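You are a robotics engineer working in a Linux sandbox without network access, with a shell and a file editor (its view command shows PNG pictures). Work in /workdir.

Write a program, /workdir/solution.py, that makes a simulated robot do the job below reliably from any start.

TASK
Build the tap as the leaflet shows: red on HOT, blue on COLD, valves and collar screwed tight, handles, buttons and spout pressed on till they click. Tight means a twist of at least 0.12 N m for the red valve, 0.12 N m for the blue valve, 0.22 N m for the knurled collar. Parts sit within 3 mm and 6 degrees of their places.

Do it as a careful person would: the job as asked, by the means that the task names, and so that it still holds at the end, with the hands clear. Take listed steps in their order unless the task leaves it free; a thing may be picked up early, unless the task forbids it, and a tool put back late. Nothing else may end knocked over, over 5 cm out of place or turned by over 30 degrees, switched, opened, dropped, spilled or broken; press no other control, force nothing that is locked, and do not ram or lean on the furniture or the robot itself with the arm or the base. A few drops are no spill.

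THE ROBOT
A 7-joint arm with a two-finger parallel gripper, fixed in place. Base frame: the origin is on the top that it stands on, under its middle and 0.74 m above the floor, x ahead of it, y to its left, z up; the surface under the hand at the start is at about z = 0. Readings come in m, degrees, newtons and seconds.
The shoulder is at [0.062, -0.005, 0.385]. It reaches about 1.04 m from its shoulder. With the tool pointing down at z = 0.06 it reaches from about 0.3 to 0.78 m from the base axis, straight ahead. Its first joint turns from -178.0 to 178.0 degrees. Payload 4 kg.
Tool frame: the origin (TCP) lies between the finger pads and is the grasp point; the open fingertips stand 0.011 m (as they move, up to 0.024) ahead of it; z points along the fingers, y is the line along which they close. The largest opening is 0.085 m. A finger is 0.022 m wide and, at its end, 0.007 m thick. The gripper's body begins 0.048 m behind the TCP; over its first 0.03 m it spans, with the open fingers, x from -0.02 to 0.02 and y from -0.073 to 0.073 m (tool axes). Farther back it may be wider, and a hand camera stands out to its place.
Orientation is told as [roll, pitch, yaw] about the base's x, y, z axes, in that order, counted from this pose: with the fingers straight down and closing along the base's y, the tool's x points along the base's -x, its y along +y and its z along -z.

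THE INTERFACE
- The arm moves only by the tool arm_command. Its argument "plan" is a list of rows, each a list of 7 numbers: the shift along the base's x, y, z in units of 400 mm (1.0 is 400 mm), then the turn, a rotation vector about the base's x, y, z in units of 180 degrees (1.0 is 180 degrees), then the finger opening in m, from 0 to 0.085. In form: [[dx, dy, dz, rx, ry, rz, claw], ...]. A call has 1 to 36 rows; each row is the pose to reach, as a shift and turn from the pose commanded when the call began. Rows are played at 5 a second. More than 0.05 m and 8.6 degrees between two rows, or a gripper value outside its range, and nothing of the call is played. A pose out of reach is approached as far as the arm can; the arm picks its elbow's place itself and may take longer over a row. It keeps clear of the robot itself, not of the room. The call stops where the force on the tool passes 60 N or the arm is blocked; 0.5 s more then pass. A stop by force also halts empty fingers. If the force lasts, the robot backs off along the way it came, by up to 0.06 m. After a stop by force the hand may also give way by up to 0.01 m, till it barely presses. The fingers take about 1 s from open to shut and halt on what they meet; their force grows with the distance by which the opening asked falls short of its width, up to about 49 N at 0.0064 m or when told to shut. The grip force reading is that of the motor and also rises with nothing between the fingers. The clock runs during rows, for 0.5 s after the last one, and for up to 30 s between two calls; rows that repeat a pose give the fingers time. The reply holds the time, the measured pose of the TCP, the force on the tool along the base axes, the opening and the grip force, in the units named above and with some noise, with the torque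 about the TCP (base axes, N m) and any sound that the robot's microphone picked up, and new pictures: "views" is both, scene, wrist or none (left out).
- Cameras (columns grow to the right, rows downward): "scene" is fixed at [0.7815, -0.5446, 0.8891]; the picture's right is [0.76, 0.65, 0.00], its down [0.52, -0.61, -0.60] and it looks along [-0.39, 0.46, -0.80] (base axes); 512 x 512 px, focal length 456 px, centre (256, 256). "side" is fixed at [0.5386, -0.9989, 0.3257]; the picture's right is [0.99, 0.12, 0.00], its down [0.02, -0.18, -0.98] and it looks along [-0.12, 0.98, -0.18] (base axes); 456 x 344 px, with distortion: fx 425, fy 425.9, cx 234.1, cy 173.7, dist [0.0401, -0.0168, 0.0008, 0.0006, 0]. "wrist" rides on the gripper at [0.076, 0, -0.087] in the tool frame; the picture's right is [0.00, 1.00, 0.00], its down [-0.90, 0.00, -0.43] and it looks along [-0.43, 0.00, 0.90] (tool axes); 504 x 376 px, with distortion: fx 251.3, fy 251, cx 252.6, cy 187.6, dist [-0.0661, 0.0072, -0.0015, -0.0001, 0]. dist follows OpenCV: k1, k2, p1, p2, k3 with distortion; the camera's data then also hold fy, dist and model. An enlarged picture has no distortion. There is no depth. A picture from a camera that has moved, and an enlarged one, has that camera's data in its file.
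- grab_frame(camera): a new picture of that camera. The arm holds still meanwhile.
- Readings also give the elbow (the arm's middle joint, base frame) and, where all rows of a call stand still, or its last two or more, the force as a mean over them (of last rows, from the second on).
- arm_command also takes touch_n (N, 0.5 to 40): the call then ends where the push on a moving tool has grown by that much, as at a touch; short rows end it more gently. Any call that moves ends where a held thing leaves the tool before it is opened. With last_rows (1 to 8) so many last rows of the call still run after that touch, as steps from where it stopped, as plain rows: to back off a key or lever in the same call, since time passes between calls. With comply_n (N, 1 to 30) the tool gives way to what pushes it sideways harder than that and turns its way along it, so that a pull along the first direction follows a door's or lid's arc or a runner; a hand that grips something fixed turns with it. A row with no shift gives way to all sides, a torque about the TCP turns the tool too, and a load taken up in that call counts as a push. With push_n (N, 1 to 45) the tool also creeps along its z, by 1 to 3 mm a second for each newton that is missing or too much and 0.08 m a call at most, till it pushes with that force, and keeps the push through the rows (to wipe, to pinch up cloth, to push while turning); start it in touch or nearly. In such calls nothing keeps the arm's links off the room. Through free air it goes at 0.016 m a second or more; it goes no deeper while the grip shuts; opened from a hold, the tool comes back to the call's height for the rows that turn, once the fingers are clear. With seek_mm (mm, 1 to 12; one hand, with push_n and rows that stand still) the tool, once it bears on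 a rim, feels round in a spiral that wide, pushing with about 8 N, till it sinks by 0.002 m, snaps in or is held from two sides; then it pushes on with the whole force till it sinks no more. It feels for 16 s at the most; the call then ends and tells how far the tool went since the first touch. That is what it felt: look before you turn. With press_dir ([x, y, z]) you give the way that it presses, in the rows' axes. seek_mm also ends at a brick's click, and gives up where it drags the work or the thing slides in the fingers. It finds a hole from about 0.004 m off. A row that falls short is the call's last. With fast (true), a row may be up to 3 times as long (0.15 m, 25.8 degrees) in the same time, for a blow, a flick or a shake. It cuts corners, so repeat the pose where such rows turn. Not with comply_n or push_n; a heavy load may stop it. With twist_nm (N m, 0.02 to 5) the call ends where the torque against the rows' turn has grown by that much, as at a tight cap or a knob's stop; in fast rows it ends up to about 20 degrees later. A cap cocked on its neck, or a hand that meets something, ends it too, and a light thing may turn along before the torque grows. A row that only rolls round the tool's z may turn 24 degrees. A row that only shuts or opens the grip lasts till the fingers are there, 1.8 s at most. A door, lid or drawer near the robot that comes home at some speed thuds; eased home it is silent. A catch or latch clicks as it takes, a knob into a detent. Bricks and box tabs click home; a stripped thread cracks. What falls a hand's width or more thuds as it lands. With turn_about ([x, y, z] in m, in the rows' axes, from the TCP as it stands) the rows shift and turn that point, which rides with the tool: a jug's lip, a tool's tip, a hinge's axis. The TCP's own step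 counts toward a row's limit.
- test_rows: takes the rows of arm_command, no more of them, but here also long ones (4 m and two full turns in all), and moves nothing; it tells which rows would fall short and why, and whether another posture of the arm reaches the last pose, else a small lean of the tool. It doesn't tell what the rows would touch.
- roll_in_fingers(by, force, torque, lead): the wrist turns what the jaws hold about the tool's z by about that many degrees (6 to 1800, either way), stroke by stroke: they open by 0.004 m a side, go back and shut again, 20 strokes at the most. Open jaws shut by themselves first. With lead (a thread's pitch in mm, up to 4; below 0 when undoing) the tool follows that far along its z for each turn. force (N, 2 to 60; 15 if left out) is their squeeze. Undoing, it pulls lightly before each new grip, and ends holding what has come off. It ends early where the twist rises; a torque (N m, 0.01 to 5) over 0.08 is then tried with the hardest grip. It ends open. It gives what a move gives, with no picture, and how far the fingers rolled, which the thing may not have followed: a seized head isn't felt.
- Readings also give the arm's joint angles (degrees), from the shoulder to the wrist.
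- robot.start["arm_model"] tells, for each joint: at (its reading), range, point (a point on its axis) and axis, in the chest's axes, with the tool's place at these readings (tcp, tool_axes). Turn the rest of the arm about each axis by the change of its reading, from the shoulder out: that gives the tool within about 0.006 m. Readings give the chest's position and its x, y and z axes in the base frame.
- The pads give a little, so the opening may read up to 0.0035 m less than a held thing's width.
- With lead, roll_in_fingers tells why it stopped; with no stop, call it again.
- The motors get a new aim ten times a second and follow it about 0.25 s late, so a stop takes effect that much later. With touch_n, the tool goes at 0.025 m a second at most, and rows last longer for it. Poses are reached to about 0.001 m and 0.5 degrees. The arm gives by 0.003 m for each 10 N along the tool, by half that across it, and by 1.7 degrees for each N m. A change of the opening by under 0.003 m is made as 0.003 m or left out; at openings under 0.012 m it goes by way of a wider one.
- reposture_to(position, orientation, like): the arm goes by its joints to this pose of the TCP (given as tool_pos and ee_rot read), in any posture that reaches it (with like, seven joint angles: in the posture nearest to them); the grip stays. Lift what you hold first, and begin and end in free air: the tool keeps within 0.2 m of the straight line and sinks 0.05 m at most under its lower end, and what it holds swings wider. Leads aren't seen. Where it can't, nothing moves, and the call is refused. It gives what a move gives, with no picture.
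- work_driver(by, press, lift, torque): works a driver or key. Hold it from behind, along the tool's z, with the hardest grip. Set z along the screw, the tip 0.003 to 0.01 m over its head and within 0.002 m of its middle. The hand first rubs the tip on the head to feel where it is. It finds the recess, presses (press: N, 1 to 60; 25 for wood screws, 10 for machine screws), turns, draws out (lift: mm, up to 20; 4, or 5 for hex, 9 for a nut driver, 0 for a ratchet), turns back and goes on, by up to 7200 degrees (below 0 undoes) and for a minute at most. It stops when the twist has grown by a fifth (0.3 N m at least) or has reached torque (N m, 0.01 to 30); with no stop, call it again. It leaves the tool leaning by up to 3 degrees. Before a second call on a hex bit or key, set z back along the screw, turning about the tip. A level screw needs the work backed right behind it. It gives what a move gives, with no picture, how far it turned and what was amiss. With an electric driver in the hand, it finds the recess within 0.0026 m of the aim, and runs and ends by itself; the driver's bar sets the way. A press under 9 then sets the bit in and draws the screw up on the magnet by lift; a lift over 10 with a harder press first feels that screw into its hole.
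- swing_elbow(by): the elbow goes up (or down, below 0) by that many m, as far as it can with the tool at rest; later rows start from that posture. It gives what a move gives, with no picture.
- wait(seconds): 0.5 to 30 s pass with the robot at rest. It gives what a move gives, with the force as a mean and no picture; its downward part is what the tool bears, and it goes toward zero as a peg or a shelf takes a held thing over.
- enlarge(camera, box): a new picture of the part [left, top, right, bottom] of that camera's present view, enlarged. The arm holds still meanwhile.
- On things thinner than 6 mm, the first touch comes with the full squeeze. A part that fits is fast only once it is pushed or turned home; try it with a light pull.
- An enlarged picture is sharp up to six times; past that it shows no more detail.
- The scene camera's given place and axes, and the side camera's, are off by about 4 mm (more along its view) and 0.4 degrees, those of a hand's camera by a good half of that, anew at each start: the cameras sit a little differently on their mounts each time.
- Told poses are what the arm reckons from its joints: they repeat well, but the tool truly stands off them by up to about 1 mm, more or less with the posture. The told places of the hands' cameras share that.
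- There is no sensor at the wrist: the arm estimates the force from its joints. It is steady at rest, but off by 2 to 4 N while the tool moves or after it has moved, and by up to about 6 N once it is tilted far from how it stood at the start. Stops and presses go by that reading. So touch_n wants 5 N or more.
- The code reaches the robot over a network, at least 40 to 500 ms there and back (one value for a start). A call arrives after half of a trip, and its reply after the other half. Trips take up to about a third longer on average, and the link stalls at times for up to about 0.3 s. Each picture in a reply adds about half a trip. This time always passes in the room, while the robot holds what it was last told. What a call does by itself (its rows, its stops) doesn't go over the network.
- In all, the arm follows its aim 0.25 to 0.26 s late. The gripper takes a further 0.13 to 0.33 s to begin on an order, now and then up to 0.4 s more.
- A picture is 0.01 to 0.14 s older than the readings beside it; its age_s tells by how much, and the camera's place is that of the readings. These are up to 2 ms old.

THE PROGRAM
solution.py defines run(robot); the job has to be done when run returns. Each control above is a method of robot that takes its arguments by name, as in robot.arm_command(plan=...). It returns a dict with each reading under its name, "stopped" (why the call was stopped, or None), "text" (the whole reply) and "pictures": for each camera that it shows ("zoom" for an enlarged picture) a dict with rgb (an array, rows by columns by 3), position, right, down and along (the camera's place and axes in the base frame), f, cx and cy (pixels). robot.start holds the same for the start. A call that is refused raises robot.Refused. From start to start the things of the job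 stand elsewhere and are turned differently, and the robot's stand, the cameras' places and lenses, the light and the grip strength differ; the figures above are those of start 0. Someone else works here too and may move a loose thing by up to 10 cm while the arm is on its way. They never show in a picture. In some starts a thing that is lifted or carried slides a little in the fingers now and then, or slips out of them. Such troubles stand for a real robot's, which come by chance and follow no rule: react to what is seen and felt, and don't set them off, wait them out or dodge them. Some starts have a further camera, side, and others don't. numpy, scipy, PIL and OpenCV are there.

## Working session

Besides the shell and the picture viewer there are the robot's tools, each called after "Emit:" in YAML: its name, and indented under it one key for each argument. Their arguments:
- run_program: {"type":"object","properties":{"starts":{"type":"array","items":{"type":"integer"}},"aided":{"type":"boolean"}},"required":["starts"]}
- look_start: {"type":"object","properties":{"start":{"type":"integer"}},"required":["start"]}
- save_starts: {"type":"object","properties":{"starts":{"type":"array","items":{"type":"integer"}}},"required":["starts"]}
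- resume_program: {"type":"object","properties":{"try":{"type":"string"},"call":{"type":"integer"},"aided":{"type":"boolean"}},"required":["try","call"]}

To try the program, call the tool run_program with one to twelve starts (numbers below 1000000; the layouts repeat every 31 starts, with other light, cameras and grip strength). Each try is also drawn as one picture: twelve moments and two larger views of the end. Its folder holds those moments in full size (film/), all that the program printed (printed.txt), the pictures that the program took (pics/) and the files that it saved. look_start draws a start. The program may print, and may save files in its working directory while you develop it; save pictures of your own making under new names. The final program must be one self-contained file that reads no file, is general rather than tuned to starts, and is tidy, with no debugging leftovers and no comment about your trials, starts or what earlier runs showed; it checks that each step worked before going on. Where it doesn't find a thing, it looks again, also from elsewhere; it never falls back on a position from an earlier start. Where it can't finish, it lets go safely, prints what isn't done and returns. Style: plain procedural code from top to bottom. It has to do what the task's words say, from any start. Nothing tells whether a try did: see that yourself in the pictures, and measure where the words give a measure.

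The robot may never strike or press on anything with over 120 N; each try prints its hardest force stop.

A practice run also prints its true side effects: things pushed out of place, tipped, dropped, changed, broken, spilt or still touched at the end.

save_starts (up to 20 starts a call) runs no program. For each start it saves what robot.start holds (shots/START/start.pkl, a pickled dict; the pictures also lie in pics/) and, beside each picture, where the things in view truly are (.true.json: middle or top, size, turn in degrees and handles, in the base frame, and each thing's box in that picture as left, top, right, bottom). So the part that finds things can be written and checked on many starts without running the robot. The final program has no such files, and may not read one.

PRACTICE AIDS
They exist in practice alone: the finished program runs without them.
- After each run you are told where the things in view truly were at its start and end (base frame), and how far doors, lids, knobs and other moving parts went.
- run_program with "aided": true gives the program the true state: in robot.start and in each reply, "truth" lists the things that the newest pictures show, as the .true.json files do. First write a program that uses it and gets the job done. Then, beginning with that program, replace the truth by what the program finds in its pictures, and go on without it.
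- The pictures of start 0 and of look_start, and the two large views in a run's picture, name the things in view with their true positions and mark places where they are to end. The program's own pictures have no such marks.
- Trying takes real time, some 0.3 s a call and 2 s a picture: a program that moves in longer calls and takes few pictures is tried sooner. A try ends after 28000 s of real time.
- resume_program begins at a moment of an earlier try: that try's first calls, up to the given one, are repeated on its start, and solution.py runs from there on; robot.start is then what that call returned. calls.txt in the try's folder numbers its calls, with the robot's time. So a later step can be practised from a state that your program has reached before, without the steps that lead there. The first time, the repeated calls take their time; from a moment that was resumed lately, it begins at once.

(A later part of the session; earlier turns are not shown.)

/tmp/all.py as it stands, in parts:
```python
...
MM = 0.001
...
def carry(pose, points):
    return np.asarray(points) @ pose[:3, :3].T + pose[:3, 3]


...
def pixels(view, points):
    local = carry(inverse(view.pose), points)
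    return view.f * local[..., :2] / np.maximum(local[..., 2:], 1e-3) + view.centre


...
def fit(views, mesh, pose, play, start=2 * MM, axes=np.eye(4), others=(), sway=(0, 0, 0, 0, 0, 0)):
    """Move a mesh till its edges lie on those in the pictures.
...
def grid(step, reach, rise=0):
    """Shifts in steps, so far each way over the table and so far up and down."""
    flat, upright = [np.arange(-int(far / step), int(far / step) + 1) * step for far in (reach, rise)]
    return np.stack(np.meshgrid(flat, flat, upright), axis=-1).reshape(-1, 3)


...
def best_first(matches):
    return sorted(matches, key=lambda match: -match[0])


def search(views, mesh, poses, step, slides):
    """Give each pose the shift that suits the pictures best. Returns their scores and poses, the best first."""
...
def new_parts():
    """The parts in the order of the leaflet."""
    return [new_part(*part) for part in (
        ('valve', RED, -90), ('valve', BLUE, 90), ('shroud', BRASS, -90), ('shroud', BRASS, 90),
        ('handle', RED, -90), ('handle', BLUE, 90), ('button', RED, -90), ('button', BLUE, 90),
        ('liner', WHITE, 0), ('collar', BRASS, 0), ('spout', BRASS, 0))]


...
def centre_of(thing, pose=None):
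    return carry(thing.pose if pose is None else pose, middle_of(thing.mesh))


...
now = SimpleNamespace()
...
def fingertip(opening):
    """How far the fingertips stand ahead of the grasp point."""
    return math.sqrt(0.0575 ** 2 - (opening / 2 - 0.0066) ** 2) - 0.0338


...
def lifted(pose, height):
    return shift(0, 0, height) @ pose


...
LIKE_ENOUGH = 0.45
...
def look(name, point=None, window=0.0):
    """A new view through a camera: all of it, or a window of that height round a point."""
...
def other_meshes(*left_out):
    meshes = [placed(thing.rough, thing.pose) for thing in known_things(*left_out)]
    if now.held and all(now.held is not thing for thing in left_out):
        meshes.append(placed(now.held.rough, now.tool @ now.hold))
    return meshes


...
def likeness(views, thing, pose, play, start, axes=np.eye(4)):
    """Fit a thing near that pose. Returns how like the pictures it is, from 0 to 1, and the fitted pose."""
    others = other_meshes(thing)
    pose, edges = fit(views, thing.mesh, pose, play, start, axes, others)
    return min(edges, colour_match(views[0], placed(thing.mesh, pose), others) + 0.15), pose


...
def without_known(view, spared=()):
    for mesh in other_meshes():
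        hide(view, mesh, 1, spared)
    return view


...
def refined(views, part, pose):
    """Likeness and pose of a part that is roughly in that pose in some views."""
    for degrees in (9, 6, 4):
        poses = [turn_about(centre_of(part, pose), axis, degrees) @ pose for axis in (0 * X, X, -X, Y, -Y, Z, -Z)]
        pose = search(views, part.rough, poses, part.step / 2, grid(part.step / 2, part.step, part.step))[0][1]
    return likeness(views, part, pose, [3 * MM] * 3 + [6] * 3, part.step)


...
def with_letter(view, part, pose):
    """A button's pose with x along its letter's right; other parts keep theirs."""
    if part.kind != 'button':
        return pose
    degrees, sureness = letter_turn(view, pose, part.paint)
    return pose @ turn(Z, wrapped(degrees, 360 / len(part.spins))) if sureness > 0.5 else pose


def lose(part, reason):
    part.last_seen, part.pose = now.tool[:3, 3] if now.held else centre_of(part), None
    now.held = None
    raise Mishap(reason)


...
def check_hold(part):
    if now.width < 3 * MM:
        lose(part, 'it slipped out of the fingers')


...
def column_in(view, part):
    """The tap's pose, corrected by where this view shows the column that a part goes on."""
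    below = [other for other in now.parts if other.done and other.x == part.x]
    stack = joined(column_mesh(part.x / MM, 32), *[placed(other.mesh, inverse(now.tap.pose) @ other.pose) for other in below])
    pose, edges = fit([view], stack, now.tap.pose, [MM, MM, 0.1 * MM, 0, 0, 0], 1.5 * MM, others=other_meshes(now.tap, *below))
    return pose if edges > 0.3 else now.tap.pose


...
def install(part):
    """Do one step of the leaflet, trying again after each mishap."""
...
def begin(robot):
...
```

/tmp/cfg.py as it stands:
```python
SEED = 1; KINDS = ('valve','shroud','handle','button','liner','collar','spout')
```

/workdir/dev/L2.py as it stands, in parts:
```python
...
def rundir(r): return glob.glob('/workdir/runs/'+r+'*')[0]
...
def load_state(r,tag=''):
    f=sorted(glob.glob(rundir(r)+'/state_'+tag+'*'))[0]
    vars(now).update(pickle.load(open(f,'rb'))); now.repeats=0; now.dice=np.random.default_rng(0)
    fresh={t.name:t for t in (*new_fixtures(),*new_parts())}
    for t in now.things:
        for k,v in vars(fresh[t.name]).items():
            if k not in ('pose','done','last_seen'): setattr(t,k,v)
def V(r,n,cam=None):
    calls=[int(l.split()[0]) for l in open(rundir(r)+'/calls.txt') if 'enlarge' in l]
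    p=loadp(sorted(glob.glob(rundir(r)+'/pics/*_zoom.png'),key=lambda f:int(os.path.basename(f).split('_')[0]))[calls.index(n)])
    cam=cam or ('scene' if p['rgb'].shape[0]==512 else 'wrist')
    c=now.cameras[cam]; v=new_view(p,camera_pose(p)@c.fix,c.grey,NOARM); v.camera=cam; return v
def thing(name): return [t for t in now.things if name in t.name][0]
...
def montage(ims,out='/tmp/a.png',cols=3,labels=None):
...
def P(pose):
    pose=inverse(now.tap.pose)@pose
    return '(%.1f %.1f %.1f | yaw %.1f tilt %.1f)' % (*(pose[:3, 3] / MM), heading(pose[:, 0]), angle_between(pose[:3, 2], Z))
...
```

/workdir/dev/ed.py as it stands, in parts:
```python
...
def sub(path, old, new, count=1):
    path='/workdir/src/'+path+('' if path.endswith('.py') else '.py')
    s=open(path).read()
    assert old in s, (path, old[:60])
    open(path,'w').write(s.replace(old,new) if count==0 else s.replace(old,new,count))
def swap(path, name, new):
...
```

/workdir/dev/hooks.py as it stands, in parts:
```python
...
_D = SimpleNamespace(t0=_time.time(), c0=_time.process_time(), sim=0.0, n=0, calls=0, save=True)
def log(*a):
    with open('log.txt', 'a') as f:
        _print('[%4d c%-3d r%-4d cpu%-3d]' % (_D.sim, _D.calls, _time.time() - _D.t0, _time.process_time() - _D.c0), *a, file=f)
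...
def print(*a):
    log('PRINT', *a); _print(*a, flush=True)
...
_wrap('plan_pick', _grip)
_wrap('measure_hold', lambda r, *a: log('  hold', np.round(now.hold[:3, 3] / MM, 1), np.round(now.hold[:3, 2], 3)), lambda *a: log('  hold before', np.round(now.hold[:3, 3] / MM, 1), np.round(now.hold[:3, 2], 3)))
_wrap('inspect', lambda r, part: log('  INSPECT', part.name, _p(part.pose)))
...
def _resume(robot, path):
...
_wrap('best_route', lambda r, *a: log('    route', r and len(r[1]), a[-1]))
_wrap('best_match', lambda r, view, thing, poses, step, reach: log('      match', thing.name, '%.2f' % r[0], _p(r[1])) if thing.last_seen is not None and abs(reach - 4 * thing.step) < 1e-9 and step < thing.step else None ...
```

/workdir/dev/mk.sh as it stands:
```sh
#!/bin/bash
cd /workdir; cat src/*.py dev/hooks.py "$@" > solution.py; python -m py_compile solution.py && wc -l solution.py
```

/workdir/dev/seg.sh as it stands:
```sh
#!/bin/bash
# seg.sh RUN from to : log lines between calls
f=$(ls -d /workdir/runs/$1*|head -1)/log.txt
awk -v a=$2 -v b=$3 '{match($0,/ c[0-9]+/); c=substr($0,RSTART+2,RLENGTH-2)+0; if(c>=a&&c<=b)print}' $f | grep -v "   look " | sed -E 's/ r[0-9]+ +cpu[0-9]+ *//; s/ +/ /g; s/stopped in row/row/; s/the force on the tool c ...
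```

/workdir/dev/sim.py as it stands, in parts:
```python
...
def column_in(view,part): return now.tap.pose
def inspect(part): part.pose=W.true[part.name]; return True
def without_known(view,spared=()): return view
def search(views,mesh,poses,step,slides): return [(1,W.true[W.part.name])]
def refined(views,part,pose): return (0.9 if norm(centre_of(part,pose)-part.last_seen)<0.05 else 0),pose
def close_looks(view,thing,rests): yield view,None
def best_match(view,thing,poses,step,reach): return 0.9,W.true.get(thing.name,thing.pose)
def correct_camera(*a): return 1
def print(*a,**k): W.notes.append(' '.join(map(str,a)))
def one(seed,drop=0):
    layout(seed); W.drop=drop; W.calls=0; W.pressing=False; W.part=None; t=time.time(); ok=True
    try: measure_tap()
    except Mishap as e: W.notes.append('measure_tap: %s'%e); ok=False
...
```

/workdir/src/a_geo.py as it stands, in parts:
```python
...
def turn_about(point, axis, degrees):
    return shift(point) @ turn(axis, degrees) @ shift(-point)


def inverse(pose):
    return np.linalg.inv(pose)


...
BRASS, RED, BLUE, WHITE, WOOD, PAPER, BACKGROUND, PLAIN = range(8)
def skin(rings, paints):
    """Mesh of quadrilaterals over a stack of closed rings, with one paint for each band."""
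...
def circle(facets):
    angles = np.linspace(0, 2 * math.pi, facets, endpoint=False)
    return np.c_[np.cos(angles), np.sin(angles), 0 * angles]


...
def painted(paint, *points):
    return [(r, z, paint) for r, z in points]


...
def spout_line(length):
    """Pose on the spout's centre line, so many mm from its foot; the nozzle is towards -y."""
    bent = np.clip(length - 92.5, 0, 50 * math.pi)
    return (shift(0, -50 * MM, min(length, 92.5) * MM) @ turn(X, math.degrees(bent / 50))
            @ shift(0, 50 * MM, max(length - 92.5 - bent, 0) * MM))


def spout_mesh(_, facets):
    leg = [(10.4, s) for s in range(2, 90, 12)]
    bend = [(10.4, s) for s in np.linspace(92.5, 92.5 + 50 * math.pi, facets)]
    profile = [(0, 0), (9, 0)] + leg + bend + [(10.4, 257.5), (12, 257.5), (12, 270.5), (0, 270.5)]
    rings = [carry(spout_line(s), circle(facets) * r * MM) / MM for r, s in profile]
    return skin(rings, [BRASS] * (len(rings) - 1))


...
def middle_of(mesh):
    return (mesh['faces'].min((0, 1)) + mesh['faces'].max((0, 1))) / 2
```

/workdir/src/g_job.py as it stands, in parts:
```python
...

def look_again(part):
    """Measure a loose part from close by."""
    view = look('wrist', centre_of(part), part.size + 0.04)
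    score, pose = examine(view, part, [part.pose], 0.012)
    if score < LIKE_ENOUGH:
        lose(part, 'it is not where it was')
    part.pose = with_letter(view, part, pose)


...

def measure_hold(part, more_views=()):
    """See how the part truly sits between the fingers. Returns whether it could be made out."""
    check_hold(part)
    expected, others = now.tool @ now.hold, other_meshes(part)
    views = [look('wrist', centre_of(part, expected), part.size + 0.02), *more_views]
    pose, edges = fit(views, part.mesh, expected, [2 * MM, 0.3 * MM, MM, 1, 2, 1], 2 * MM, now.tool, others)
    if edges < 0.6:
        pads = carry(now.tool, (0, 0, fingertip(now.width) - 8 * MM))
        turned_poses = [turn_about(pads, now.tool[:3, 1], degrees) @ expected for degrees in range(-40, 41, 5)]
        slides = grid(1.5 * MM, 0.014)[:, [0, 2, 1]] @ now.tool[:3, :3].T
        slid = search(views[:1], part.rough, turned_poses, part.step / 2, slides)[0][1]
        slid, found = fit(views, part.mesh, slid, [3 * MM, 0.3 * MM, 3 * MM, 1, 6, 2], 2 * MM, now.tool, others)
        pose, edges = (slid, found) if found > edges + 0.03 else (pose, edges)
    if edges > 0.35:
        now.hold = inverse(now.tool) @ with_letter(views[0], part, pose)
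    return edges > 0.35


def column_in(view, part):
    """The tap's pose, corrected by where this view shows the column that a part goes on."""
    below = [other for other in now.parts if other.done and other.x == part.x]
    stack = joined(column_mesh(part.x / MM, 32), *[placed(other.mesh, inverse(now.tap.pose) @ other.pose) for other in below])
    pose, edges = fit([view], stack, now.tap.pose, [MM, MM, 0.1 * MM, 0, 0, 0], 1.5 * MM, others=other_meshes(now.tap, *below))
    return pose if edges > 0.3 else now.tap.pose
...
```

```bash
cd /workdir; dev/seg.sh 033_start13 400 452 200
```

```text
[1069 c400] fit #180 c400 edges 0.55 moved [ 0.8 -0.3 0. ] [0. 0. 0.]
[1069 c400] fit #181 c400 edges 0.67 moved [-0.9 -0.1 -2.1] [0.4 0.2 0.3]
[1069 c400] like wrist collar 0.67 (0.1 0.6 71.9 | yaw -163.9 tilt 0.0)
[1069 c400] fit #182 c400 edges 0.68 moved [-1.1 -0.2 -4.7] [ 0.2 0.5 -0.3]
[1069 c400] like wrist collar 0.68 (0.2 0.9 72.3 | yaw -164.6 tilt 0.3)
[1069 c400] fit #183 c400 edges 0.67 moved [-0.7 0. 0.6] [0.5 0. 0.1]
[1069 c400] like wrist collar 0.67 (0.0 0.4 71.6 | yaw -164.2 tilt 0.3)
[1069 c400] INSPECT collar (1.0 1.2 72.3 | yaw -164.6 tilt 0.3)
[1069 c400] === end collar True
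[1069 c400] === install spout
[1069 c400] plan spout tool (-243.0 57.4 96.0 | yaw 60.8 tilt 30.0) camup -0.50 width 0.021 open 0.037000000000000005 J [ -48. 78. 0. 21. -28. 68. -108.] 
[1073 c401] . arm_c 1 (-0.3 0.3 147.7 | yaw 67.5 tilt 0.0) w37.2 F [ 2.2 -1.3 2.4] J [ -12 55 35 77 -33 58 -104] 
[1073 c401] route 2
[1074 c402] . arm_c 1 (-0.7 0.3 187.6 | yaw 67.5 tilt 0.1) w37.2 F [ 1.2 -0.8 0.7] J [ -12 52 36 76 -31 63 -106] 
[1074 c402] route 2
[1077 c403] . repos 0 (-206.8 116.2 271.5 | yaw 60.6 tilt 30.1) w37.2 F [1.6 0. 0.1] J [ -54 65 0 30 -28 75 -106] 
[1079 c404] . arm_c 4 (-242.8 57.2 150.7 | yaw 60.6 tilt 30.0) w37.2 F [ 3.2 -1.3 0. ] J [ -48 79 0 20 -29 69 -108] 
[1079 c404] TRUE swan neck spout [-249.9 -1.7 81.2] yaw 0 tilt 3
[1079 c405] fit #184 c405 edges 0.58 moved [-1.8 1.3 -0.1] [-1.2 -1.2 1.2]
[1079 c405] like wrist spout 0.58 (-258.8 34.8 3.0 | yaw -1.6 tilt 2.6)
[1079 c405] plan spout tool (-250.5 40.9 95.8 | yaw 59.8 tilt 30.1) camup -0.50 width 0.021 open 0.037000000000000005 J [ -46. 77. 0. 24. -28. 64. -110.] 
[1079 c405] route 2
[1082 c406] . arm_c 1 (-242.3 57.4 190.1 | yaw 60.6 tilt 29.9) w37.2 F [2.1 0.1 0. ] J [ -48 76 1 18 -29 73 -111] 
[1082 c406] route 2
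[1084 c407] . repos 0 (-250.0 39.9 191.0 | yaw 59.7 tilt 30.0) w37.2 F [ 2.6 -0.7 1.3] J [ -46 75 2 21 -28 68 -112] 
[1085 c408] . arm_c 2 (-248.0 41.8 146.5 | yaw 59.5 tilt 29.9) w37.2 F [ 1.1 -2.8 -1.1] J [ -46 78 1 24 -29 65 -110] 
[1085 c408] TRUE swan neck spout [-253.4 -1. 81.2] yaw 0 tilt 4
[1085 c409] fit #185 c409 edges 0.49 moved [0.1 1.5 0.8] [0. 0. 0.9]
[1085 c409] like wrist spout 0.49 (-262.8 39.6 3.8 | yaw -3.7 tilt 2.6)
[1087 c410] . arm_c 1 (-255.9 45.0 130.1 | yaw 58.1 tilt 30.3) w37.2 F [ 2.2 -1. 1.9] J [ -46 78 1 25 -29 61 -110] 
[1088 c411] . arm_c 1 (-255.2 45.0 127.3 | yaw 57.7 tilt 30.3) w37.2 F [ 4.4 -2.3 2.3] J [ -46 78 1 27 -29 59 -110] 
[1090 c412] . arm_c 1 (-254.5 45.1 127.6 | yaw 57.7 tilt 30.3) w37.2 F [ 3.9 -2.1 1.8] J [ -46 78 1 27 -29 59 -110] 
[1092 c413] . arm_c 7 (-254.1 45.1 96.5 | yaw 57.7 tilt 30.3) w37.2 F [ 3. -1.9 2.3] J [ -46 80 1 27 -30 57 -109] {'touch_n': 12} 
[1094 c414] . arm_c 1 (-254.1 45.4 96.5 | yaw 57.7 tilt 30.3) w21.6 F [ 2.3 -1.9 2.3] J [ -46 80 1 27 -30 57 -109] 
[1096 c415] . arm_c 3 (-253.4 45.4 150.2 | yaw 57.7 tilt 30.2) w21.6 F [ 0.9 -1.8 -0.7] J [ -46 76 2 27 -29 61 -111] 
[1096 c415] route 2
[1099 c416] . arm_c 1 (-253.3 45.5 188.2 | yaw 57.7 tilt 30.3) w21.6 F [ 1.7 0.3 -0.7] J [ -46 73 2 26 -29 64 -113] 
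[1099 c416] route 2
[1104 c417] . repos 0 (-155.4 19.4 236.9 | yaw 59.4 tilt 32.5) w21.6 F [ 2.5 -2.4 0.2] J [ -46 54 1 62 -36 52 -100] 
[1107 c418] . repos 0 (6.2 8.3 257.0 | yaw 59.9 tilt 31.0) w21.6 F [ 2.2 -2.9 -1.9] J [-46 34 -2 98 -43 39 -88] 
[1108 c419] . arm_c 1 (6.7 9.3 217.7 | yaw 59.9 tilt 31.1) w21.6 F [ 3. 0.4 -0.9] J [-48 38 -4 100 -46 34 -83] 
[1108 c419] TRUE swan neck spout [ 9.6 -37.3 203.1] yaw 2 tilt 4
[1108 c420] hold before [38.3 0. 85.1] [-0.518 -0.007 -0.855]
[1108 c421] fit #187 c421 edges 0.47 moved [-2.5 -0.6 -1.8] [ 1.2 0.5 -0.5]
[1108 c421] fit #189 c421 edges 0.29 moved [-1.9 -0.5 0.8] [ 1. 0.5 -2.3]
[1108 c421] hold [42.1 2.2 85.3] [-0.521 -0.03 -0.853]
[1108 c421] fit #190 c420 edges 0.43 moved [-0.1 -0.3 0. ] [0. 0. 0.]
[1111 c422] . arm_c 1 (4.4 7.6 218.9 | yaw 61.3 tilt 31.5) w21.6 F [ 2.6 0.1 -1. ] J [-48 38 -5 100 -47 32 -82] 
[1111 c422] TRUE swan neck spout [ 8.1 -40.1 205.1] yaw 2 tilt 3
[1111 c423] hold before [42.1 2.2 85.3] [-0.521 -0.03 -0.853]
[1111 c424] fit #192 c424 edges 0.53 moved [-0.1 0. -0.3] [ 0.6 -0.8 -0.4]
[1111 c424] fit #194 c424 edges 0.33 moved [3. 0.9 0.1] [ 1.2 -1.8 -1.7]
[1111 c424] hold [41.8 3.1 86.8] [-0.507 -0.036 -0.861]
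[1111 c424] fit #195 c423 edges 0.43 moved [-0.1 -0.2 0. ] [0. 0. 0.]
[1114 c425] . arm_c 1 (3.6 7.5 194.2 | yaw 61.9 tilt 30.7) w21.6 F [ 2. -0.7 -0.9] J [-48 41 -6 101 -48 30 -79] 
[1115 c426] . arm_c 1 (4.0 7.3 194.3 | yaw 61.9 tilt 30.7) w21.6 F [ 2.3 -0.9 -1. ] J [-48 41 -6 101 -48 30 -79] 
[1118 c427] . arm_c 24 (4.3 7.0 187.3 | yaw 61.8 tilt 30.6) w21.6 F [ 2.3 -1.8 1.1] J [-48 41 -6 101 -48 29 -78] {'touch_n': 10} >> row 8: TOUCH
[1136 c428] . arm_c 12 (4.1 6.5 186.8 | yaw 62.6 tilt 30.5) w21.6 F [ 1.3 -0.8 6.9] J [-47 41 -5 101 -49 29 -77] {'push_n': 12, 'press_dir': [0, 0, -1], 'seek_mm': 4} >> the tool went since the first 
[1137 c429] . arm_c 2 (6.1 6.2 215.8 | yaw 61.6 tilt 30.5) w21.6 F [ 3. -0.5 -1.5] J [-45 38 -2 100 -47 33 -81] 
[1137 c429] PRINT spout: it does not go on
[1138 c430] . arm_c 1 (4.4 6.4 220.6 | yaw 61.7 tilt 30.5) w21.6 F [ 2.4 0.1 -2.4] J [-45 38 -2 100 -47 34 -82] 
[1138 c430] TRUE swan neck spout [ 7.4 -39.4 205.1] yaw 2 tilt 5
[1138 c431] hold before [41.8 3.1 86.8] [-0.507 -0.036 -0.861]
[1138 c432] fit #197 c432 edges 0.57 moved [-1.6 -0.5 -1. ] [-0.3 0.7 0.2]
[1138 c432] fit #199 c432 edges 0.34 moved [2.4 0.7 2. ] [ 2.1 -4.9 -0.5]
[1138 c432] hold [44.2 2.7 85.7] [-0.518 -0.034 -0.854]
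[1138 c432] fit #200 c431 edges 0.43 moved [-0.1 -0.3 0. ] [0. 0. 0.]
[1141 c433] . arm_c 1 (3.5 6.3 195.6 | yaw 61.7 tilt 31.2) w21.6 F [ 2.3 -0.7 -1.1] J [-47 40 -5 101 -50 30 -77] 
[1144 c434] . arm_c 24 (3.1 6.6 186.9 | yaw 61.5 tilt 31.2) w21.6 F [ 1.9 -0.5 1.9] J [-48 42 -5 101 -51 29 -76] {'touch_n': 10} >> row 8: TOUCH
[1162 c435] . arm_c 12 (3.3 5.9 186.1 | yaw 61.8 tilt 31.6) w21.6 F [ 1.9 -0.7 9.2] J [-48 42 -5 101 -52 30 -74] {'push_n': 12, 'press_dir': [0, 0, -1], 'seek_mm': 4} >> the tool went since the first 
[1163 c436] . arm_c 2 (3.4 7.9 216.1 | yaw 61.6 tilt 31.2) w21.6 F [ 2.4 0.7 -0.1] J [-46 38 -2 100 -49 33 -79] 
[1163 c436] PRINT spout: it does not go on
[1164 c437] . arm_c 1 (3.2 5.1 221.3 | yaw 61.6 tilt 31.2) w21.6 F [ 2.3 -0.1 -0.9] J [-45 38 -1 100 -49 34 -80] 
[1164 c437] TRUE swan neck spout [ 5.3 -40.1 206.1] yaw 1 tilt 4
[1164 c438] hold before [44.2 2.7 85.7] [-0.518 -0.034 -0.854]
[1164 c439] fit #202 c439 edges 0.52 moved [0.1 0. 0.3] [-0.3 0.4 0.2]
[1164 c439] fit #204 c439 edges 0.34 moved [4.3 1.2 1.4] [ 3.4 -7.1 -0.4]
[1164 c439] hold [44.1 2.2 84.9] [-0.525 -0.031 -0.851]
[1164 c439] fit #205 c438 edges 0.44 moved [-0.1 -0.1 0. ] [0. 0. 0.]
[1167 c440] . arm_c 1 (4.4 6.5 194.3 | yaw 61.3 tilt 31.5) w21.6 F [ 3.1 -0.5 -0.2] J [-47 41 -4 101 -52 31 -76] 
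[1170 c441] . arm_c 24 (4.5 5.7 186.3 | yaw 61.3 tilt 31.4) w21.3 F [ 2.6 -1. 2.9] J [-47 42 -4 102 -53 30 -75] {'touch_n': 10} >> row 8: TOUCH
[1188 c442] . arm_c 12 (5.1 5.6 185.6 | yaw 62.2 tilt 31.9) w21.3 F [ 2.9 -1.7 6.3] J [-47 42 -4 102 -54 30 -72] {'push_n': 12, 'press_dir': [0, 0, -1], 'seek_mm': 4} >> the tool went since the first 
[1189 c443] . arm_c 2 (5.8 6.9 215.9 | yaw 60.5 tilt 31.4) w21.3 F [ 1.8 0.1 -0.5] J [-45 38 0 101 -51 34 -79] 
[1189 c443] PRINT spout: it does not go on
[1189 c443] route 2
[1192 c444] . arm_c 1 (5.7 6.2 255.7 | yaw 60.4 tilt 31.4) w21.3 F [ 2.9 -0.1 -0.3] J [-42 34 3 99 -47 39 -85] 
[1192 c444] route 2
[1195 c445] . repos 0 (123.6 -203.6 150.9 | yaw 134.2 tilt 30.8) w21.3 F [ 1.7 -1.1 0.5] J [-22 54 0 79 -36 59 -48] 
[1196 c446] . arm_c 1 (123.4 -202.6 150.7 | yaw 134.2 tilt 30.8) w21.3 F [2.3 0.2 0.3] J [-22 54 0 79 -36 59 -48] 
[1196 c446] hold before [44.1 2.2 84.9] [-0.525 -0.031 -0.851]
[1196 c446] TRUE swan neck spout [ 167.3 -214.7 135. ] yaw -288 tilt 5
[1196 c447] fit #206 c447 edges 0.34 moved [-0.1 -0.4 -0. ] [-0.4 -0.7 -0.4]
[1196 c447] fit #207 c447 edges 0.21 moved [ 0. -0.3 -0.9] [ 1.2 -0.4 -0. ]
[1196 c447] hold [44.1 2.2 84.9] [-0.525 -0.031 -0.851]
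[1198 c448] . arm_c 1 (124.0 -202.8 110.4 | yaw 134.2 tilt 30.8) w21.3 F [ 3.4 -0.8 -1.4] J [-23 58 -1 80 -37 56 -45] 
[1201 c449] . arm_c 10 (124.0 -202.6 91.8 | yaw 134.1 tilt 30.8) w21.3 F [2.9 0.1 0.6] J [-23 60 -1 80 -37 54 -44] {'touch_n': 6} 
[1201 c449] LETGO spout (123.9 -209.7 -3.7 | yaw 71.3 tilt 2.6)
[1203 c450] . arm_c 1 (123.8 -202.6 92.2 | yaw 134.2 tilt 30.8) w37.2 F [3.1 0.2 2.1] J [-23 60 -1 80 -37 54 -44] 
[1204 c451] . arm_c 3 (108.0 -179.2 138.8 | yaw 134.1 tilt 30.8) w37.2 F [ 1. 0. -0.6] J [-25 56 0 78 -35 60 -45] 
[1204 c451] PIN spout [ 175. -225. 71.]
[1206 c452] . arm_c 1 (107.9 -179.3 138.5 | yaw 134.2 tilt 30.8) w85.0 F [ 0.9 0. -0.4] J [-25 56 0 78 -35 60 -45] 
[1206 c452] route 2
```

```bash
cd /workdir; grep "KNOWN spout\|like scene spout\|like wrist spout" runs/033_start13/log.txt | head -3; python - <<'E'
exec(open('dev/L2.py').read())
ims=[np.array(Image.open(f)) for f in ['runs/033_start13/fit_184.jpg','runs/033_start13/fit_185.jpg','runs/033_start13/fit_186.jpg','runs/033_start13/fit_187.jpg','runs/033_start12/fit_153.jpg','runs/033_start12/fit_154.jpg']]
montage(ims)
E
```

```text
[  52 c31  r61   cpu7  ]     like scene spout 0.68 (-248.5 50.9 3.1 | yaw 0.2 tilt 2.1)
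[  75 c49  r85   cpu10 ]   KNOWN spout (array([ 0.7377, -0.4623,  0.0774]), 135.4, '(-248.5 50.9 3.1 | yaw 0.2 tilt 2.1)')
[1079 c405 r881  cpu67 ]     like wrist spout 0.58 (-258.8 34.8 3.0 | yaw -1.6 tilt 2.6)
```

View /tmp/a.png

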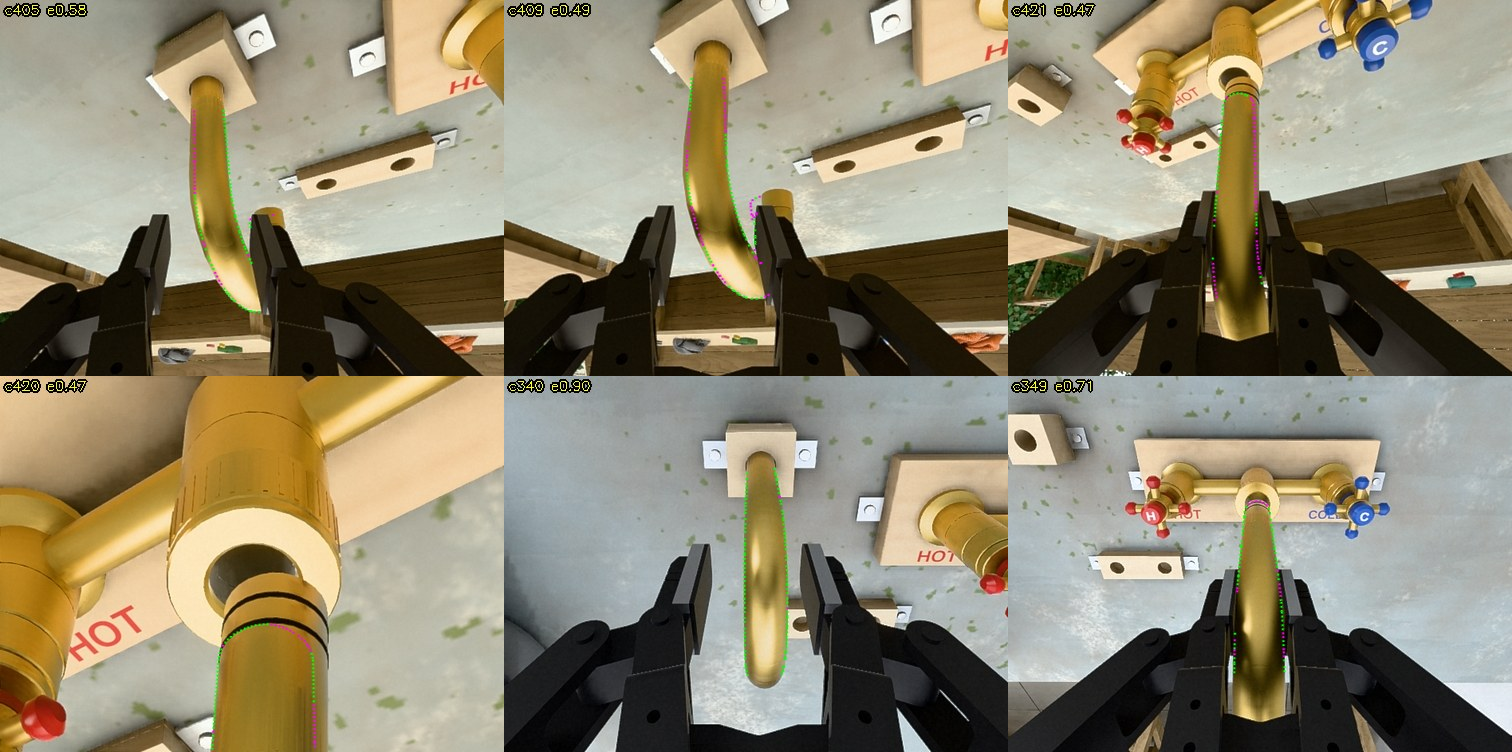

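```bash
cd /workdir; cat > /tmp/ring.py <<'E'
exec(open('dev/L2.py').read())
import re
ims=[]
for r,c in (('033_start12',348),('033_start12',376),('033_start11',413),('032_start9',380),('032_start4',381),('027_start5',468)):
    load_state(r,'10')
    L=open(rundir(r)+'/log.txt').read().split('\n')
    calls=[int(l.split()[0]) for l in open(rundir(r)+'/calls.txt') if 'enlarge' in l]
    c=min(calls,key=lambda n:abs(n-c+0.1))
    v=V(r,c); ims.append(v.rgb); print(r,c,v.f, P(now.cameras['scene'].mount), P(v.pose))
montage(ims)
E
python /tmp/ring.py
```

```text
033_start12 348 1046.8 (453.1 -509.9 700.5 | yaw 43.5 tilt 134.0) (-2.1 77.2 321.8 | yaw 0.1 tilt 152.2)
033_start12 376 1069.1 (453.1 -509.9 700.5 | yaw 43.5 tilt 134.0) (-0.8 70.5 327.5 | yaw -0.2 tilt 155.8)
033_start11 413 975.6 (682.8 -370.6 788.9 | yaw 67.4 tilt 136.9) (1.8 -97.9 309.6 | yaw 180.0 tilt 141.9)
032_start9 380 909.8 (613.0 -379.6 842.8 | yaw 57.3 tilt 138.8) (-0.2 101.4 303.0 | yaw 0.1 tilt 136.2)
032_start4 381 939.8 (634.0 -179.1 856.7 | yaw 74.1 tilt 144.9) (0.9 104.4 304.0 | yaw 0.1 tilt 136.5)
027_start5 468 1021.0 (-434.4 -649.3 1165.8 | yaw -37.7 tilt 144.8) (1.5 75.3 317.1 | yaw 0.6 tilt 151.9)
```

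View /tmp/a.png

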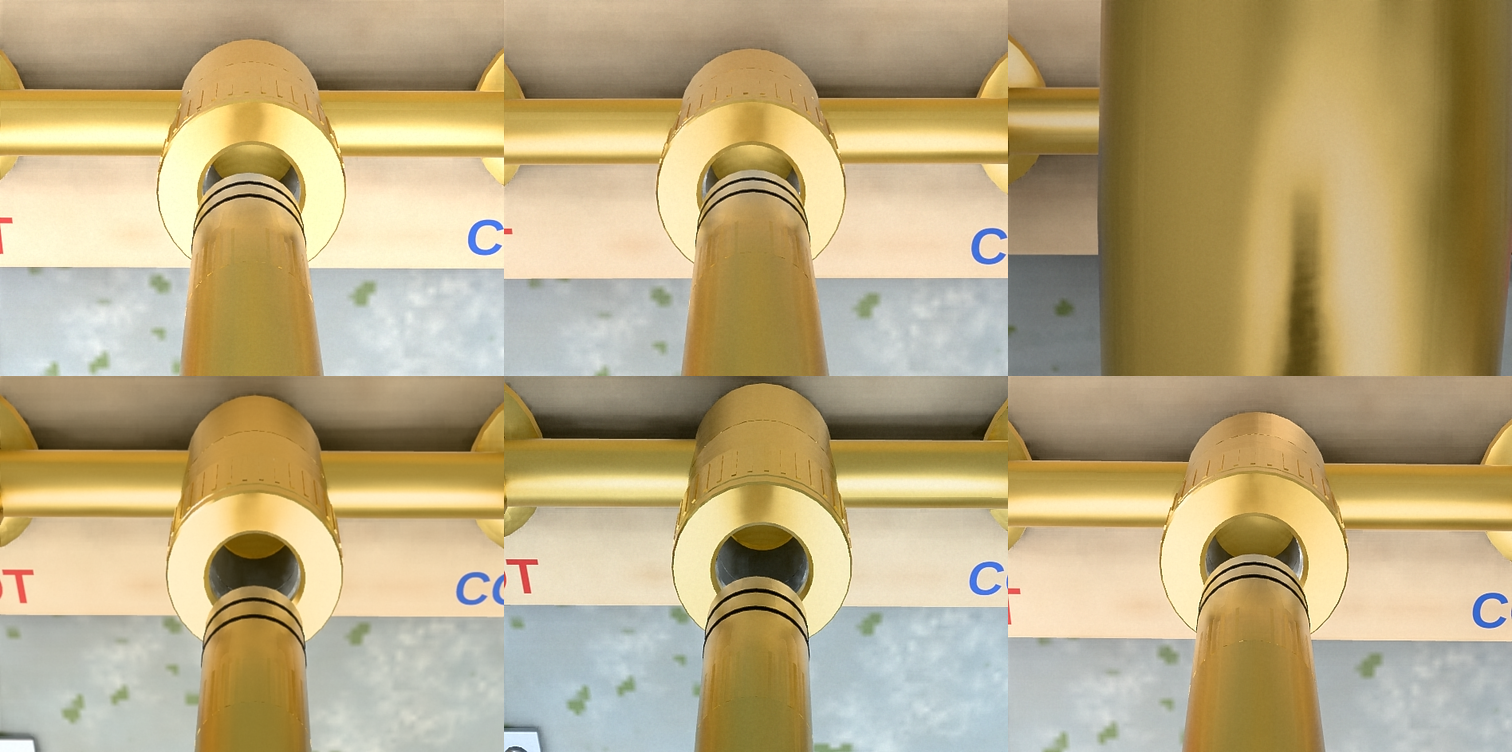

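```bash
cd /workdir; cat > /tmp/ring.py <<'E'
exec(open('dev/L2.py').read())
for r,c,y in (('032_start9',380,14.5),('032_start4',381,14.5),('033_start12',348,14),('027_start5',468,12.5)):
    load_state(r,'10')
    v=V(r,c)
    z=np.arange(115,150,0.25); 
    pts=carry(now.tap.pose,np.c_[0*z+0.5,0*z+y,z]*MM); uv=pixels(v,pts)-0.5
    g=cv2.remap(v.rgb[...,1].astype(np.float32),uv[None].astype(np.float32),None,cv2.INTER_LINEAR)[0]
    print(r,' '.join('%g:%d'%(a,b) for a,b in zip(z[::2],g[::2])))
E
python /tmp/ring.py; ls runs/033_start13/film; grep -n "PIN\b" runs/033_start13/log.txt; dev/seg.sh 033_start13 452 460
```

```text
032_start9 115:51 115.5:33 116:32 116.5:33 117:34 117.5:34 118:35 118.5:35 119:35 119.5:37 120:38 120.5:39 121:40 121.5:41 122:41 122.5:44 123:46 123.5:47 124:49 124.5:47 125:46 125.5:48 126:49 126.5:49 127:51 127.5:83 128:125 128.5:131 129:128 129.5:128 130:127 130.5:126 131:124 131.5:125 132:132 132.5:83 133:22 133.5:21 134:61 134.5:122 135:127 135.5:123 136:124 136.5:123 137:121 137.5:121 138:119 138.5:118 139:121 139.5:68 140:13 140.5:21 141:76 141.5:128 142:128 142.5:127 143:127 143.5:128 144:128 144.5:128 145:129 145.5:131 146:132 146.5:132 147:132 147.5:133 148:133 148.5:134 149:135 149.5:135
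032_start4 115:29 115.5:29 116:28 116.5:28 117:30 117.5:29 118:29 118.5:32 119:31 119.5:32 120:33 120.5:34 121:36 121.5:35 122:34 122.5:36 123:35 123.5:37 124:38 124.5:39 125:33 125.5:52 126:142 126.5:136 127:133 127.5:131 128:129 128.5:130 129:130 129.5:125 130:127 130.5:124 131:50 131.5:7 132:3 132.5:61 133:126 133.5:124 134:125 134.5:125 135:126 135.5:124 136:125 136.5:124 137:121 137.5:137 138:53 138.5:4 139:4 139.5:52 140:143 140.5:132 141:133 141.5:134 142:135 142.5:136 143:138 143.5:136 144:138 144.5:139 145:139 145.5:138 146:138 146.5:138 147:140 147.5:137 148:137 148.5:138 149:139 149.5:137
033_start12 115:138 115.5:137 116:136 116.5:136 117:135 117.5:135 118:135 118.5:134 119:133 119.5:133 120:132 120.5:132 121:130 121.5:129 122:126 122.5:120 123:127 123.5:152 124:182 124.5:182 125:180 125.5:181 126:182 126.5:183 127:183 127.5:193 128:179 128.5:118 129:36 129.5:13 130:43 130.5:122 131:183 131.5:171 132:169 132.5:169 133:168 133.5:168 134:167 134.5:164 135:166 135.5:173 136:80 136.5:21 137:10 137.5:57 138:137 138.5:178 139:162 139.5:162 140:165 140.5:162 141:162 141.5:161 142:160 142.5:157 143:156 143.5:154 144:154 144.5:155 145:154 145.5:153 146:154 146.5:155 147:155 147.5:155 148:157 148.5:156 149:154 149.5:152
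027_start5 115:108 115.5:109 116:109 116.5:107 117:106 117.5:104 118:101 118.5:100 119:100 119.5:100 120:100 120.5:100 121:98 121.5:96 122:94 122.5:93 123:91 123.5:88 124:83 124.5:87 125:128 125.5:150 126:153 126.5:150 127:152 127.5:153 128:152 128.5:158 129:154 129.5:107 130:31 130.5:2 131:26 131.5:109 132:151 132.5:154 133:146 133.5:146 134:145 134.5:144 135:141 135.5:139 136:150 136.5:99 137:33 137.5:5 138:19 138.5:79 139:144 139.5:127 140:133 140.5:133 141:135 141.5:135 142:134 142.5:135 143:135 143.5:135 144:134 144.5:133 145:133 145.5:133 146:134 146.5:134 147:136 147.5:136 148:134 148.5:134 149:136 149.5:137
00_0s.png
01_57s.png
02_91s.png
03_117s.png
04_259s.png
05_361s.png
06_563s.png
07_772s.png
08_1067s.png
09_1263s.png
10_1490s.png
11_1704s.png
193:[ 274 c101 r218  cpu16 ]   PIN blue valve on COLD [-127. -225.   12.]
244:[ 344 c127 r273  cpu29 ]   PIN blue valve on COLD [ 175. -175.   12.]
972:[1204 c451 r1031 cpu77 ]   PIN spout [ 175. -225.   71.]
1106:[1373 c516 r1217 cpu107]   PIN spout [ 52. -22.  78.]
1205:[1466 c562 r1310 cpu128]   PIN spout [ 199. -226.   78.]
1307:[1595 c609 r1455 cpu160]   PIN spout [ 200. -226.   16.]
[1206 c452] . arm_c 1 (107.9 -179.3 138.5 | yaw 134.2 tilt 30.8) w85.0 F [ 0.9 0. -0.4] J [-25 56 0 78 -35 60 -45] 
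[1206 c452] route 2
[1211 c453] . repos 0 (108.4 -293.4 342.4 | yaw -135.9 tilt 0.1) w85.0 F [ 2. -2.3 1.3] J [-1 49 -1 44 1 88 -1] 
[1212 c454] . arm_c 1 (107.3 -293.1 342.2 | yaw -135.9 tilt 0.1) w85.0 F [ 2.2 -1.2 1.3] J [-1 49 -1 44 1 88 0] 
[1212 c454] TRUE swan neck spout [ 163.5 -246.5 11. ] yaw -147 tilt 90
[1212 c455] route 2
[1226 c456] . repos 0 (107.9 -157.5 342.9 | yaw 134.5 tilt 0.2) w85.0 F [3.3 0.8 1.6] J [-10 34 2 70 -1 75 -79] 
[1228 c457] . arm_c 1 (107.5 -156.9 342.6 | yaw 134.0 tilt 0.2) w85.0 F [3. 1.1 1. ] J [-10 34 2 70 -1 75 -79] 
[1228 c458] fit #209 c455 edges 0.48 moved [ 0.2 -1.4 -1.8] [-3.2 0.9 1.2]
[1228 c458] like wrist spout 0.48 (95.2 -192.1 -32.7 | yaw 147.7 tilt 71.7)
[1228 c458] fit #211 c455 edges 0.75 moved [ 0.6 0.5 -0.3] [ 0.8 -0.9 1.9]
[1228 c458] like wrist spout 0.75 (93.0 -189.6 3.7 | yaw 118.3 tilt 87.2)
[1228 c458] fit #213 c455 edges 0.49 moved [-0.6 -1.8 -2.5] [-5.7 5.4 -1.3]
[1228 c458] like wrist spout 0.49 (90.4 -180.7 -2.4 | yaw 88.4 tilt 72.5)
[1228 c458] fit #215 c455 edges 0.57 moved [-0.1 -0.3 0.5] [ 4.4 -1.5 -1.8]
[1228 c458] like wrist spout 0.57 (91.9 -189.7 12.3 | yaw -140.4 tilt 97.4)
[1228 c458] fit #217 c455 edges 0.74 moved [-1.8 0.4 -2.6] [-2.2 13.6 2.9]
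[1228 c458] like wrist spout 0.74 (92.9 -189.6 4.2 | yaw 107.1 tilt 87.1)
[1228 c458] PINNED spout (array([ 164.5, -246.9, 8. ]), '(93.0 -189.6 3.7 | yaw 118.3 tilt 87.2)') TRUE swan neck spout [ 163.5 -246.5 11. ] yaw -147 tilt 90
[1228 c458] plan spout tool (117.6 -267.6 28.9 | yaw 108.0 tilt 30.0) camup 0.50 width 0.021 open 0.037000000000000005 J [ 10. 75. 0. 41. 23. 84. -134.] 
[1240 c459] . arm_c 1 (107.6 -156.9 342.7 | yaw 134.0 tilt 0.2) w36.9 F [3. 1.2 1.1] J [-10 34 2 70 -1 75 -79] 
[1240 c459] route 2
[1244 c460] . repos 0 (118.4 -267.8 83.9 | yaw 107.8 tilt 29.9) w36.9 F [ 1.2 -1. 2.1] J [ 10 75 0 42 24 83 -134] 
```

```bash
cd /workdir; cp -r src old/src_035; cat dev/ed.py; grep -n "examine(\|best_match(\|refined(\|likeness(" src/*.py
```

```text
import re
def sub(path, old, new, count=1):
    path='/workdir/src/'+path+('' if path.endswith('.py') else '.py')
    s=open(path).read()
    assert old in s, (path, old[:60])
    open(path,'w').write(s.replace(old,new) if count==0 else s.replace(old,new,count))
def swap(path, name, new):
    path='/workdir/src/'+path+('' if path.endswith('.py') else '.py')
    s=open(path).read()
    start=s.index('\ndef %s('%name)+1
    m=re.search(r'\n\n\n(?=\S)', s[start:])
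    end=start+m.start() if m else len(s.rstrip('\n'))
    if new.strip(): open(path,'w').write(s[:start]+new.strip('\n')+s[end:])
    else: open(path,'w').write((s[:start]+s[end+3:]) if m else s[:start].rstrip('\n')+'\n')
src/b_see.py:234:def best_match(view, thing, poses, step, reach):
src/e_look.py:49:def likeness(views, thing, pose, play, start, axes=np.eye(4)):
src/e_look.py:56:def examine(view, thing, poses, reach):
src/e_look.py:58:    pose = best_match(view, thing, poses, thing.step / 2, reach)[1]
src/e_look.py:60:    pose = best_match(view, thing, poses, thing.step / 3, 2 * thing.step)[1]
src/e_look.py:62:    return likeness([view], thing, pose, [4 * MM, 4 * MM, 1.5 * MM, tip, tip, 4], thing.step)
src/e_look.py:71:    matches = best_first(best_match(view, thing, [shift(*place[:2], 0) @ rest for rest in rests], thing.step, thing.reach)
src/e_look.py:94:            score, pose = examine(close, thing, poses, 4 * thing.step)
src/e_look.py:147:def refined(views, part, pose):
src/e_look.py:152:    return likeness(views, part, pose, [3 * MM] * 3 + [6] * 3, part.step)
src/e_look.py:168:        fits.append(refined(views, part, poses[0]))
src/e_look.py:182:            sightings.append(best_match(without_known(close, (WOOD, PLAIN)), part, poses, part.step / 2, 4 * part.step))
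src/e_look.py:235:            tap.pose = best_match(look('wrist'), tap, [tap.pose], 1.5 * MM, 0.025)[1]
src/e_look.py:247:    score, pose = examine(look('scene'), now.leaflet, [now.leaflet.pose], 0.03) if now.leaflet.pose is not None else (0, None)
src/g_job.py:22:    score, pose = examine(view, part, [part.pose], 0.012)
src/g_job.py:216:    score, pose = best_first(likeness([view], part, lifted(part.pose, rise), [MM, MM, 2 * MM, 2, 2, 5], 2 * MM)
```

```bash
cd /workdir; cat > /tmp/e4.py <<'E'
exec(open('dev/ed.py').read())
swap('a_geo' if 'def spout_mesh' in open('src/a_geo.py').read() else 'b_see','spout_mesh','''
def spout_mesh(_, facets):
    foot = painted(BRASS, (0, 2), (10.4, 2)) + [(10.4, 7, PLAIN), (10.4, 8.6, BRASS), (10.4, 14, PLAIN), (10.4, 15.6, BRASS)]
    tube = [(10.4, s) for s in (*range(26, 90, 12), *np.linspace(92.5, 92.5 + 50 * math.pi, facets), 257.5)]
    profile = foot + painted(BRASS, *tube, (12, 257.5), (12, 270.5), (0, 270.5))
    return skin([carry(spout_line(s), circle(facets) * r * MM) / MM for r, s, _ in profile], [p[2] for p in profile[:-1]])
''')
swap('b_see','best_match','''
def best_match(views, thing, poses, step, reach):
    return search(views, thing.rough, poses, step, grid(step, reach))[0]
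''')
swap('e_look','examine','''
def examine(views, thing, poses, reach):
    """The best fit for a thing that rests within reach of one of these poses, and its likeness."""
    pose = best_match(views, thing, poses, thing.step / 2, reach)[1]
    poses = [turn_about(centre_of(thing, pose), Z, yaw) @ pose for yaw in (0, -3, 3, -6, 6)]
    pose = best_match(views, thing, poses, thing.step / 3, 2 * thing.step)[1]
    tip = {'valve': 5, 'spout': 2, 'tap': 0.1, 'leaflet': 0.1}.get(thing.kind, 1.5)
    return likeness(views, thing, pose, [4 * MM, 4 * MM, 1.5 * MM, tip, tip, 4], thing.step)
''')
sub('e_look','best_match(view, thing, [shift','best_match([view], thing, [shift')
sub('e_look','examine(close, thing','examine([close], thing')
sub('e_look','best_match(without_known(close, (WOOD, PLAIN)), part','best_match([without_known(close, (WOOD, PLAIN))], part')
sub('e_look',"best_match(look('wrist'), tap","best_match([look('wrist')], tap")
sub('e_look',"examine(look('scene'), now.leaflet","examine([look('scene')], now.leaflet")
swap('g_job','look_again','''
def close_views(part, pose, border):
    """Close views of a part. The wrist camera sees the spout edge on, so for that the scene camera looks too."""
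    cameras = ('wrist', 'scene') if part.kind == 'spout' else ('wrist',)
    return [look(camera, centre_of(part, pose), part.size + border) for camera in cameras]


def look_again(part):
    """Measure a loose part from close by."""
    views = close_views(part, part.pose, 0.04)
    score, pose = examine(views, part, [part.pose], 0.012)
    if score < LIKE_ENOUGH:
        lose(part, 'it is not where it was')
    part.pose = with_letter(views[0], part, pose)
''')
swap('g_job','measure_hold','''
def measure_hold(part, more_views=()):
    """See how the part truly sits between the fingers. Returns whether it could be made out."""
    def fitted(pose, play):
        play = [3 * MM] * 3 + [3] * 3 if part.kind == 'spout' else play
        return fit([*views, *more_views], part.mesh, pose, play, 2 * MM, now.tool, other_meshes(part))

    check_hold(part)
    expected = now.tool @ now.hold
    views = close_views(part, expected, 0.02)
    pose, edges = fitted(expected, [2 * MM, 0.3 * MM, MM, 1, 2, 1])
    if edges < 0.6:
        pads = carry(now.tool, (0, 0, fingertip(now.width) - 8 * MM))
        turned_poses = [turn_about(pads, now.tool[:3, 1], degrees) @ expected for degrees in range(-40, 41, 5)]
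        slides = grid(1.5 * MM, 0.014)[:, [0, 2, 1]] @ now.tool[:3, :3].T
        slid = search(views, part.rough, turned_poses, part.step / 2, slides)[0][1]
        slid = refined(views, part, slid)[1] if part.kind == 'spout' else slid
        slid, found = fitted(slid, [3 * MM, 0.3 * MM, 3 * MM, 1, 6, 2])
        pose, edges = (slid, found) if found > edges + 0.03 else (pose, edges)
    if edges > 0.35:
        now.hold = inverse(now.tool) @ with_letter(views[0], part, pose)
    return edges > 0.35
''')
swap('g_job','inspect','''
def inspect(part):
    """Measure how a part sits on its column."""
    views = close_views(part, lifted(part.pose, -0.01), 0.05)
    tap = column_in(views[0], part)
    score, pose = best_first(likeness(views, part, lifted(part.pose, rise), [MM, MM, 2 * MM, 2, 2, 5], 2 * MM)
                             for rise in (0, 3 * MM, -3 * MM))[0]
    if score > LIKE_ENOUGH:
        part.pose = now.tap.pose @ inverse(tap) @ with_letter(views[0], part, pose)
    return score > LIKE_ENOUGH
''')
E
python /tmp/e4.py; sed -i 's/lambda r, view, thing, poses, step, reach/lambda r, views, thing, poses, step, reach/' dev/hooks.py
cat > /tmp/res.py <<'E'
def run(robot):
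    import glob
    begin(robot); _resume(robot, glob.glob('/workdir/runs/%s/state_%s_*' % (RUN, TAG))[0]); _D.calls = CALL
    now.held = None
    for stage in (build_rest, withdraw):
        try: stage()
        except Mishap as m: print(m)
def build_rest():
    for part in now.parts:
        if not part.done:
            install(part)
            if not part.done: break
E
echo "RUN,TAG,CALL='033_start13','10',400" > /tmp/cfg.py; dev/mk.sh /tmp/cfg.py /tmp/res.py; python - <<'E'
exec(open('/workdir/dev/L2.py').read())
p=new_parts()[-1]; print(middle_of(p.mesh), p.rests[0][:3,3], p.rests[0][2,2], len(p.points))
E
```

```text
1931 solution.py
[ 0.     -0.0508  0.0774] [0.     0.0548 0.0025] 0.9986295347545738 1267
```

Emit:
resume_program:
  try: "033_start13"
  call: 400
  aided: true

```text
start 13: the program crashed; ended at 1070 s after 0 calls; force stops 0; side effects: none; picture: runs/034_start13/film.png
truly, at the start (base frame, m): valve shroud middle [0.627, -0.128, 0.01], turned -35.0 degrees; valve shroud middle [0.582, -0.422, 0.01], turned -42.0 degrees; white spout liner middle [0.581, 0.074, 0.016], turned 176.0 degrees; red valve middle [0.61, -0.213, 0.012], turned 145.0 degrees; red cross handle middle [0.358, 0.002, 0.011], turned -78.0 degrees; red index button middle [0.662, -0.298, 0.008], turned -170.0 degrees; blue valve middle [0.761, -0.249, 0.012], turned -170.0 degrees; blue cross handle middle [0.258, -0.271, 0.011], turned 44.0 degrees; blue index button middle [0.277, -0.116, 0.008], turned 83.0 degrees; knurled collar middle [0.444, -0.147, 0.012], turned -15.0 degrees; swan neck spout middle [0.738, -0.464, 0.081], turned 135.0 degrees
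truly, at the end (base frame, m): valve shroud middle [0.622, -0.354, 0.08], turned -70.0 degrees; valve shroud middle [0.495, -0.227, 0.08], turned -20.0 degrees; white spout liner middle [0.559, -0.29, 0.076], turned 106.0 degrees; red valve middle [0.622, -0.354, 0.078], turned 105.0 degrees; red cross handle middle [0.622, -0.354, 0.104], turned -45.0 degrees; red index button middle [0.622, -0.354, 0.118], turned -47.0 degrees; blue valve middle [0.495, -0.226, 0.078], turned 106.0 degrees; blue cross handle middle [0.495, -0.226, 0.104], turned 45.0 degrees; blue index button middle [0.495, -0.226, 0.118], turned 134.0 degrees; knurled collar middle [0.559, -0.29, 0.083], turned -52.0 degrees; swan neck spout middle [0.738, -0.464, 0.081], turned 135.0 degrees; leaflet middle [0.404, -0.527, 0.133], turned 147.0 degrees
Traceback (most recent call last):
  File "solution.py", line 1922, in run
    begin(robot); _resume(robot, glob.glob('/workdir/runs/%s/state_%s_*' % (RUN, TAG))[0]); _D.calls = CALL
    ~~~~~^^^^^^^
  File "solution.py", line 1832, in g
    r = f(*a, **k)
  File "solution.py", line 1766, in begin
    now.cameras = {name: new_camera(name, robot.start['pictures'][name]) for name in ('scene', 'wrist')}
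                                          ~~~~~~~~~~~~~~~~~~~~~~~^^^^^^
KeyError: 'scene'
```

```bash
cd /workdir; sed -i 's/begin(robot); _resume/_resume/' /tmp/res.py; cp /tmp/res.py dev/res.py; dev/mk.sh /tmp/cfg.py dev/res.py
```

```text
1931 solution.py
```

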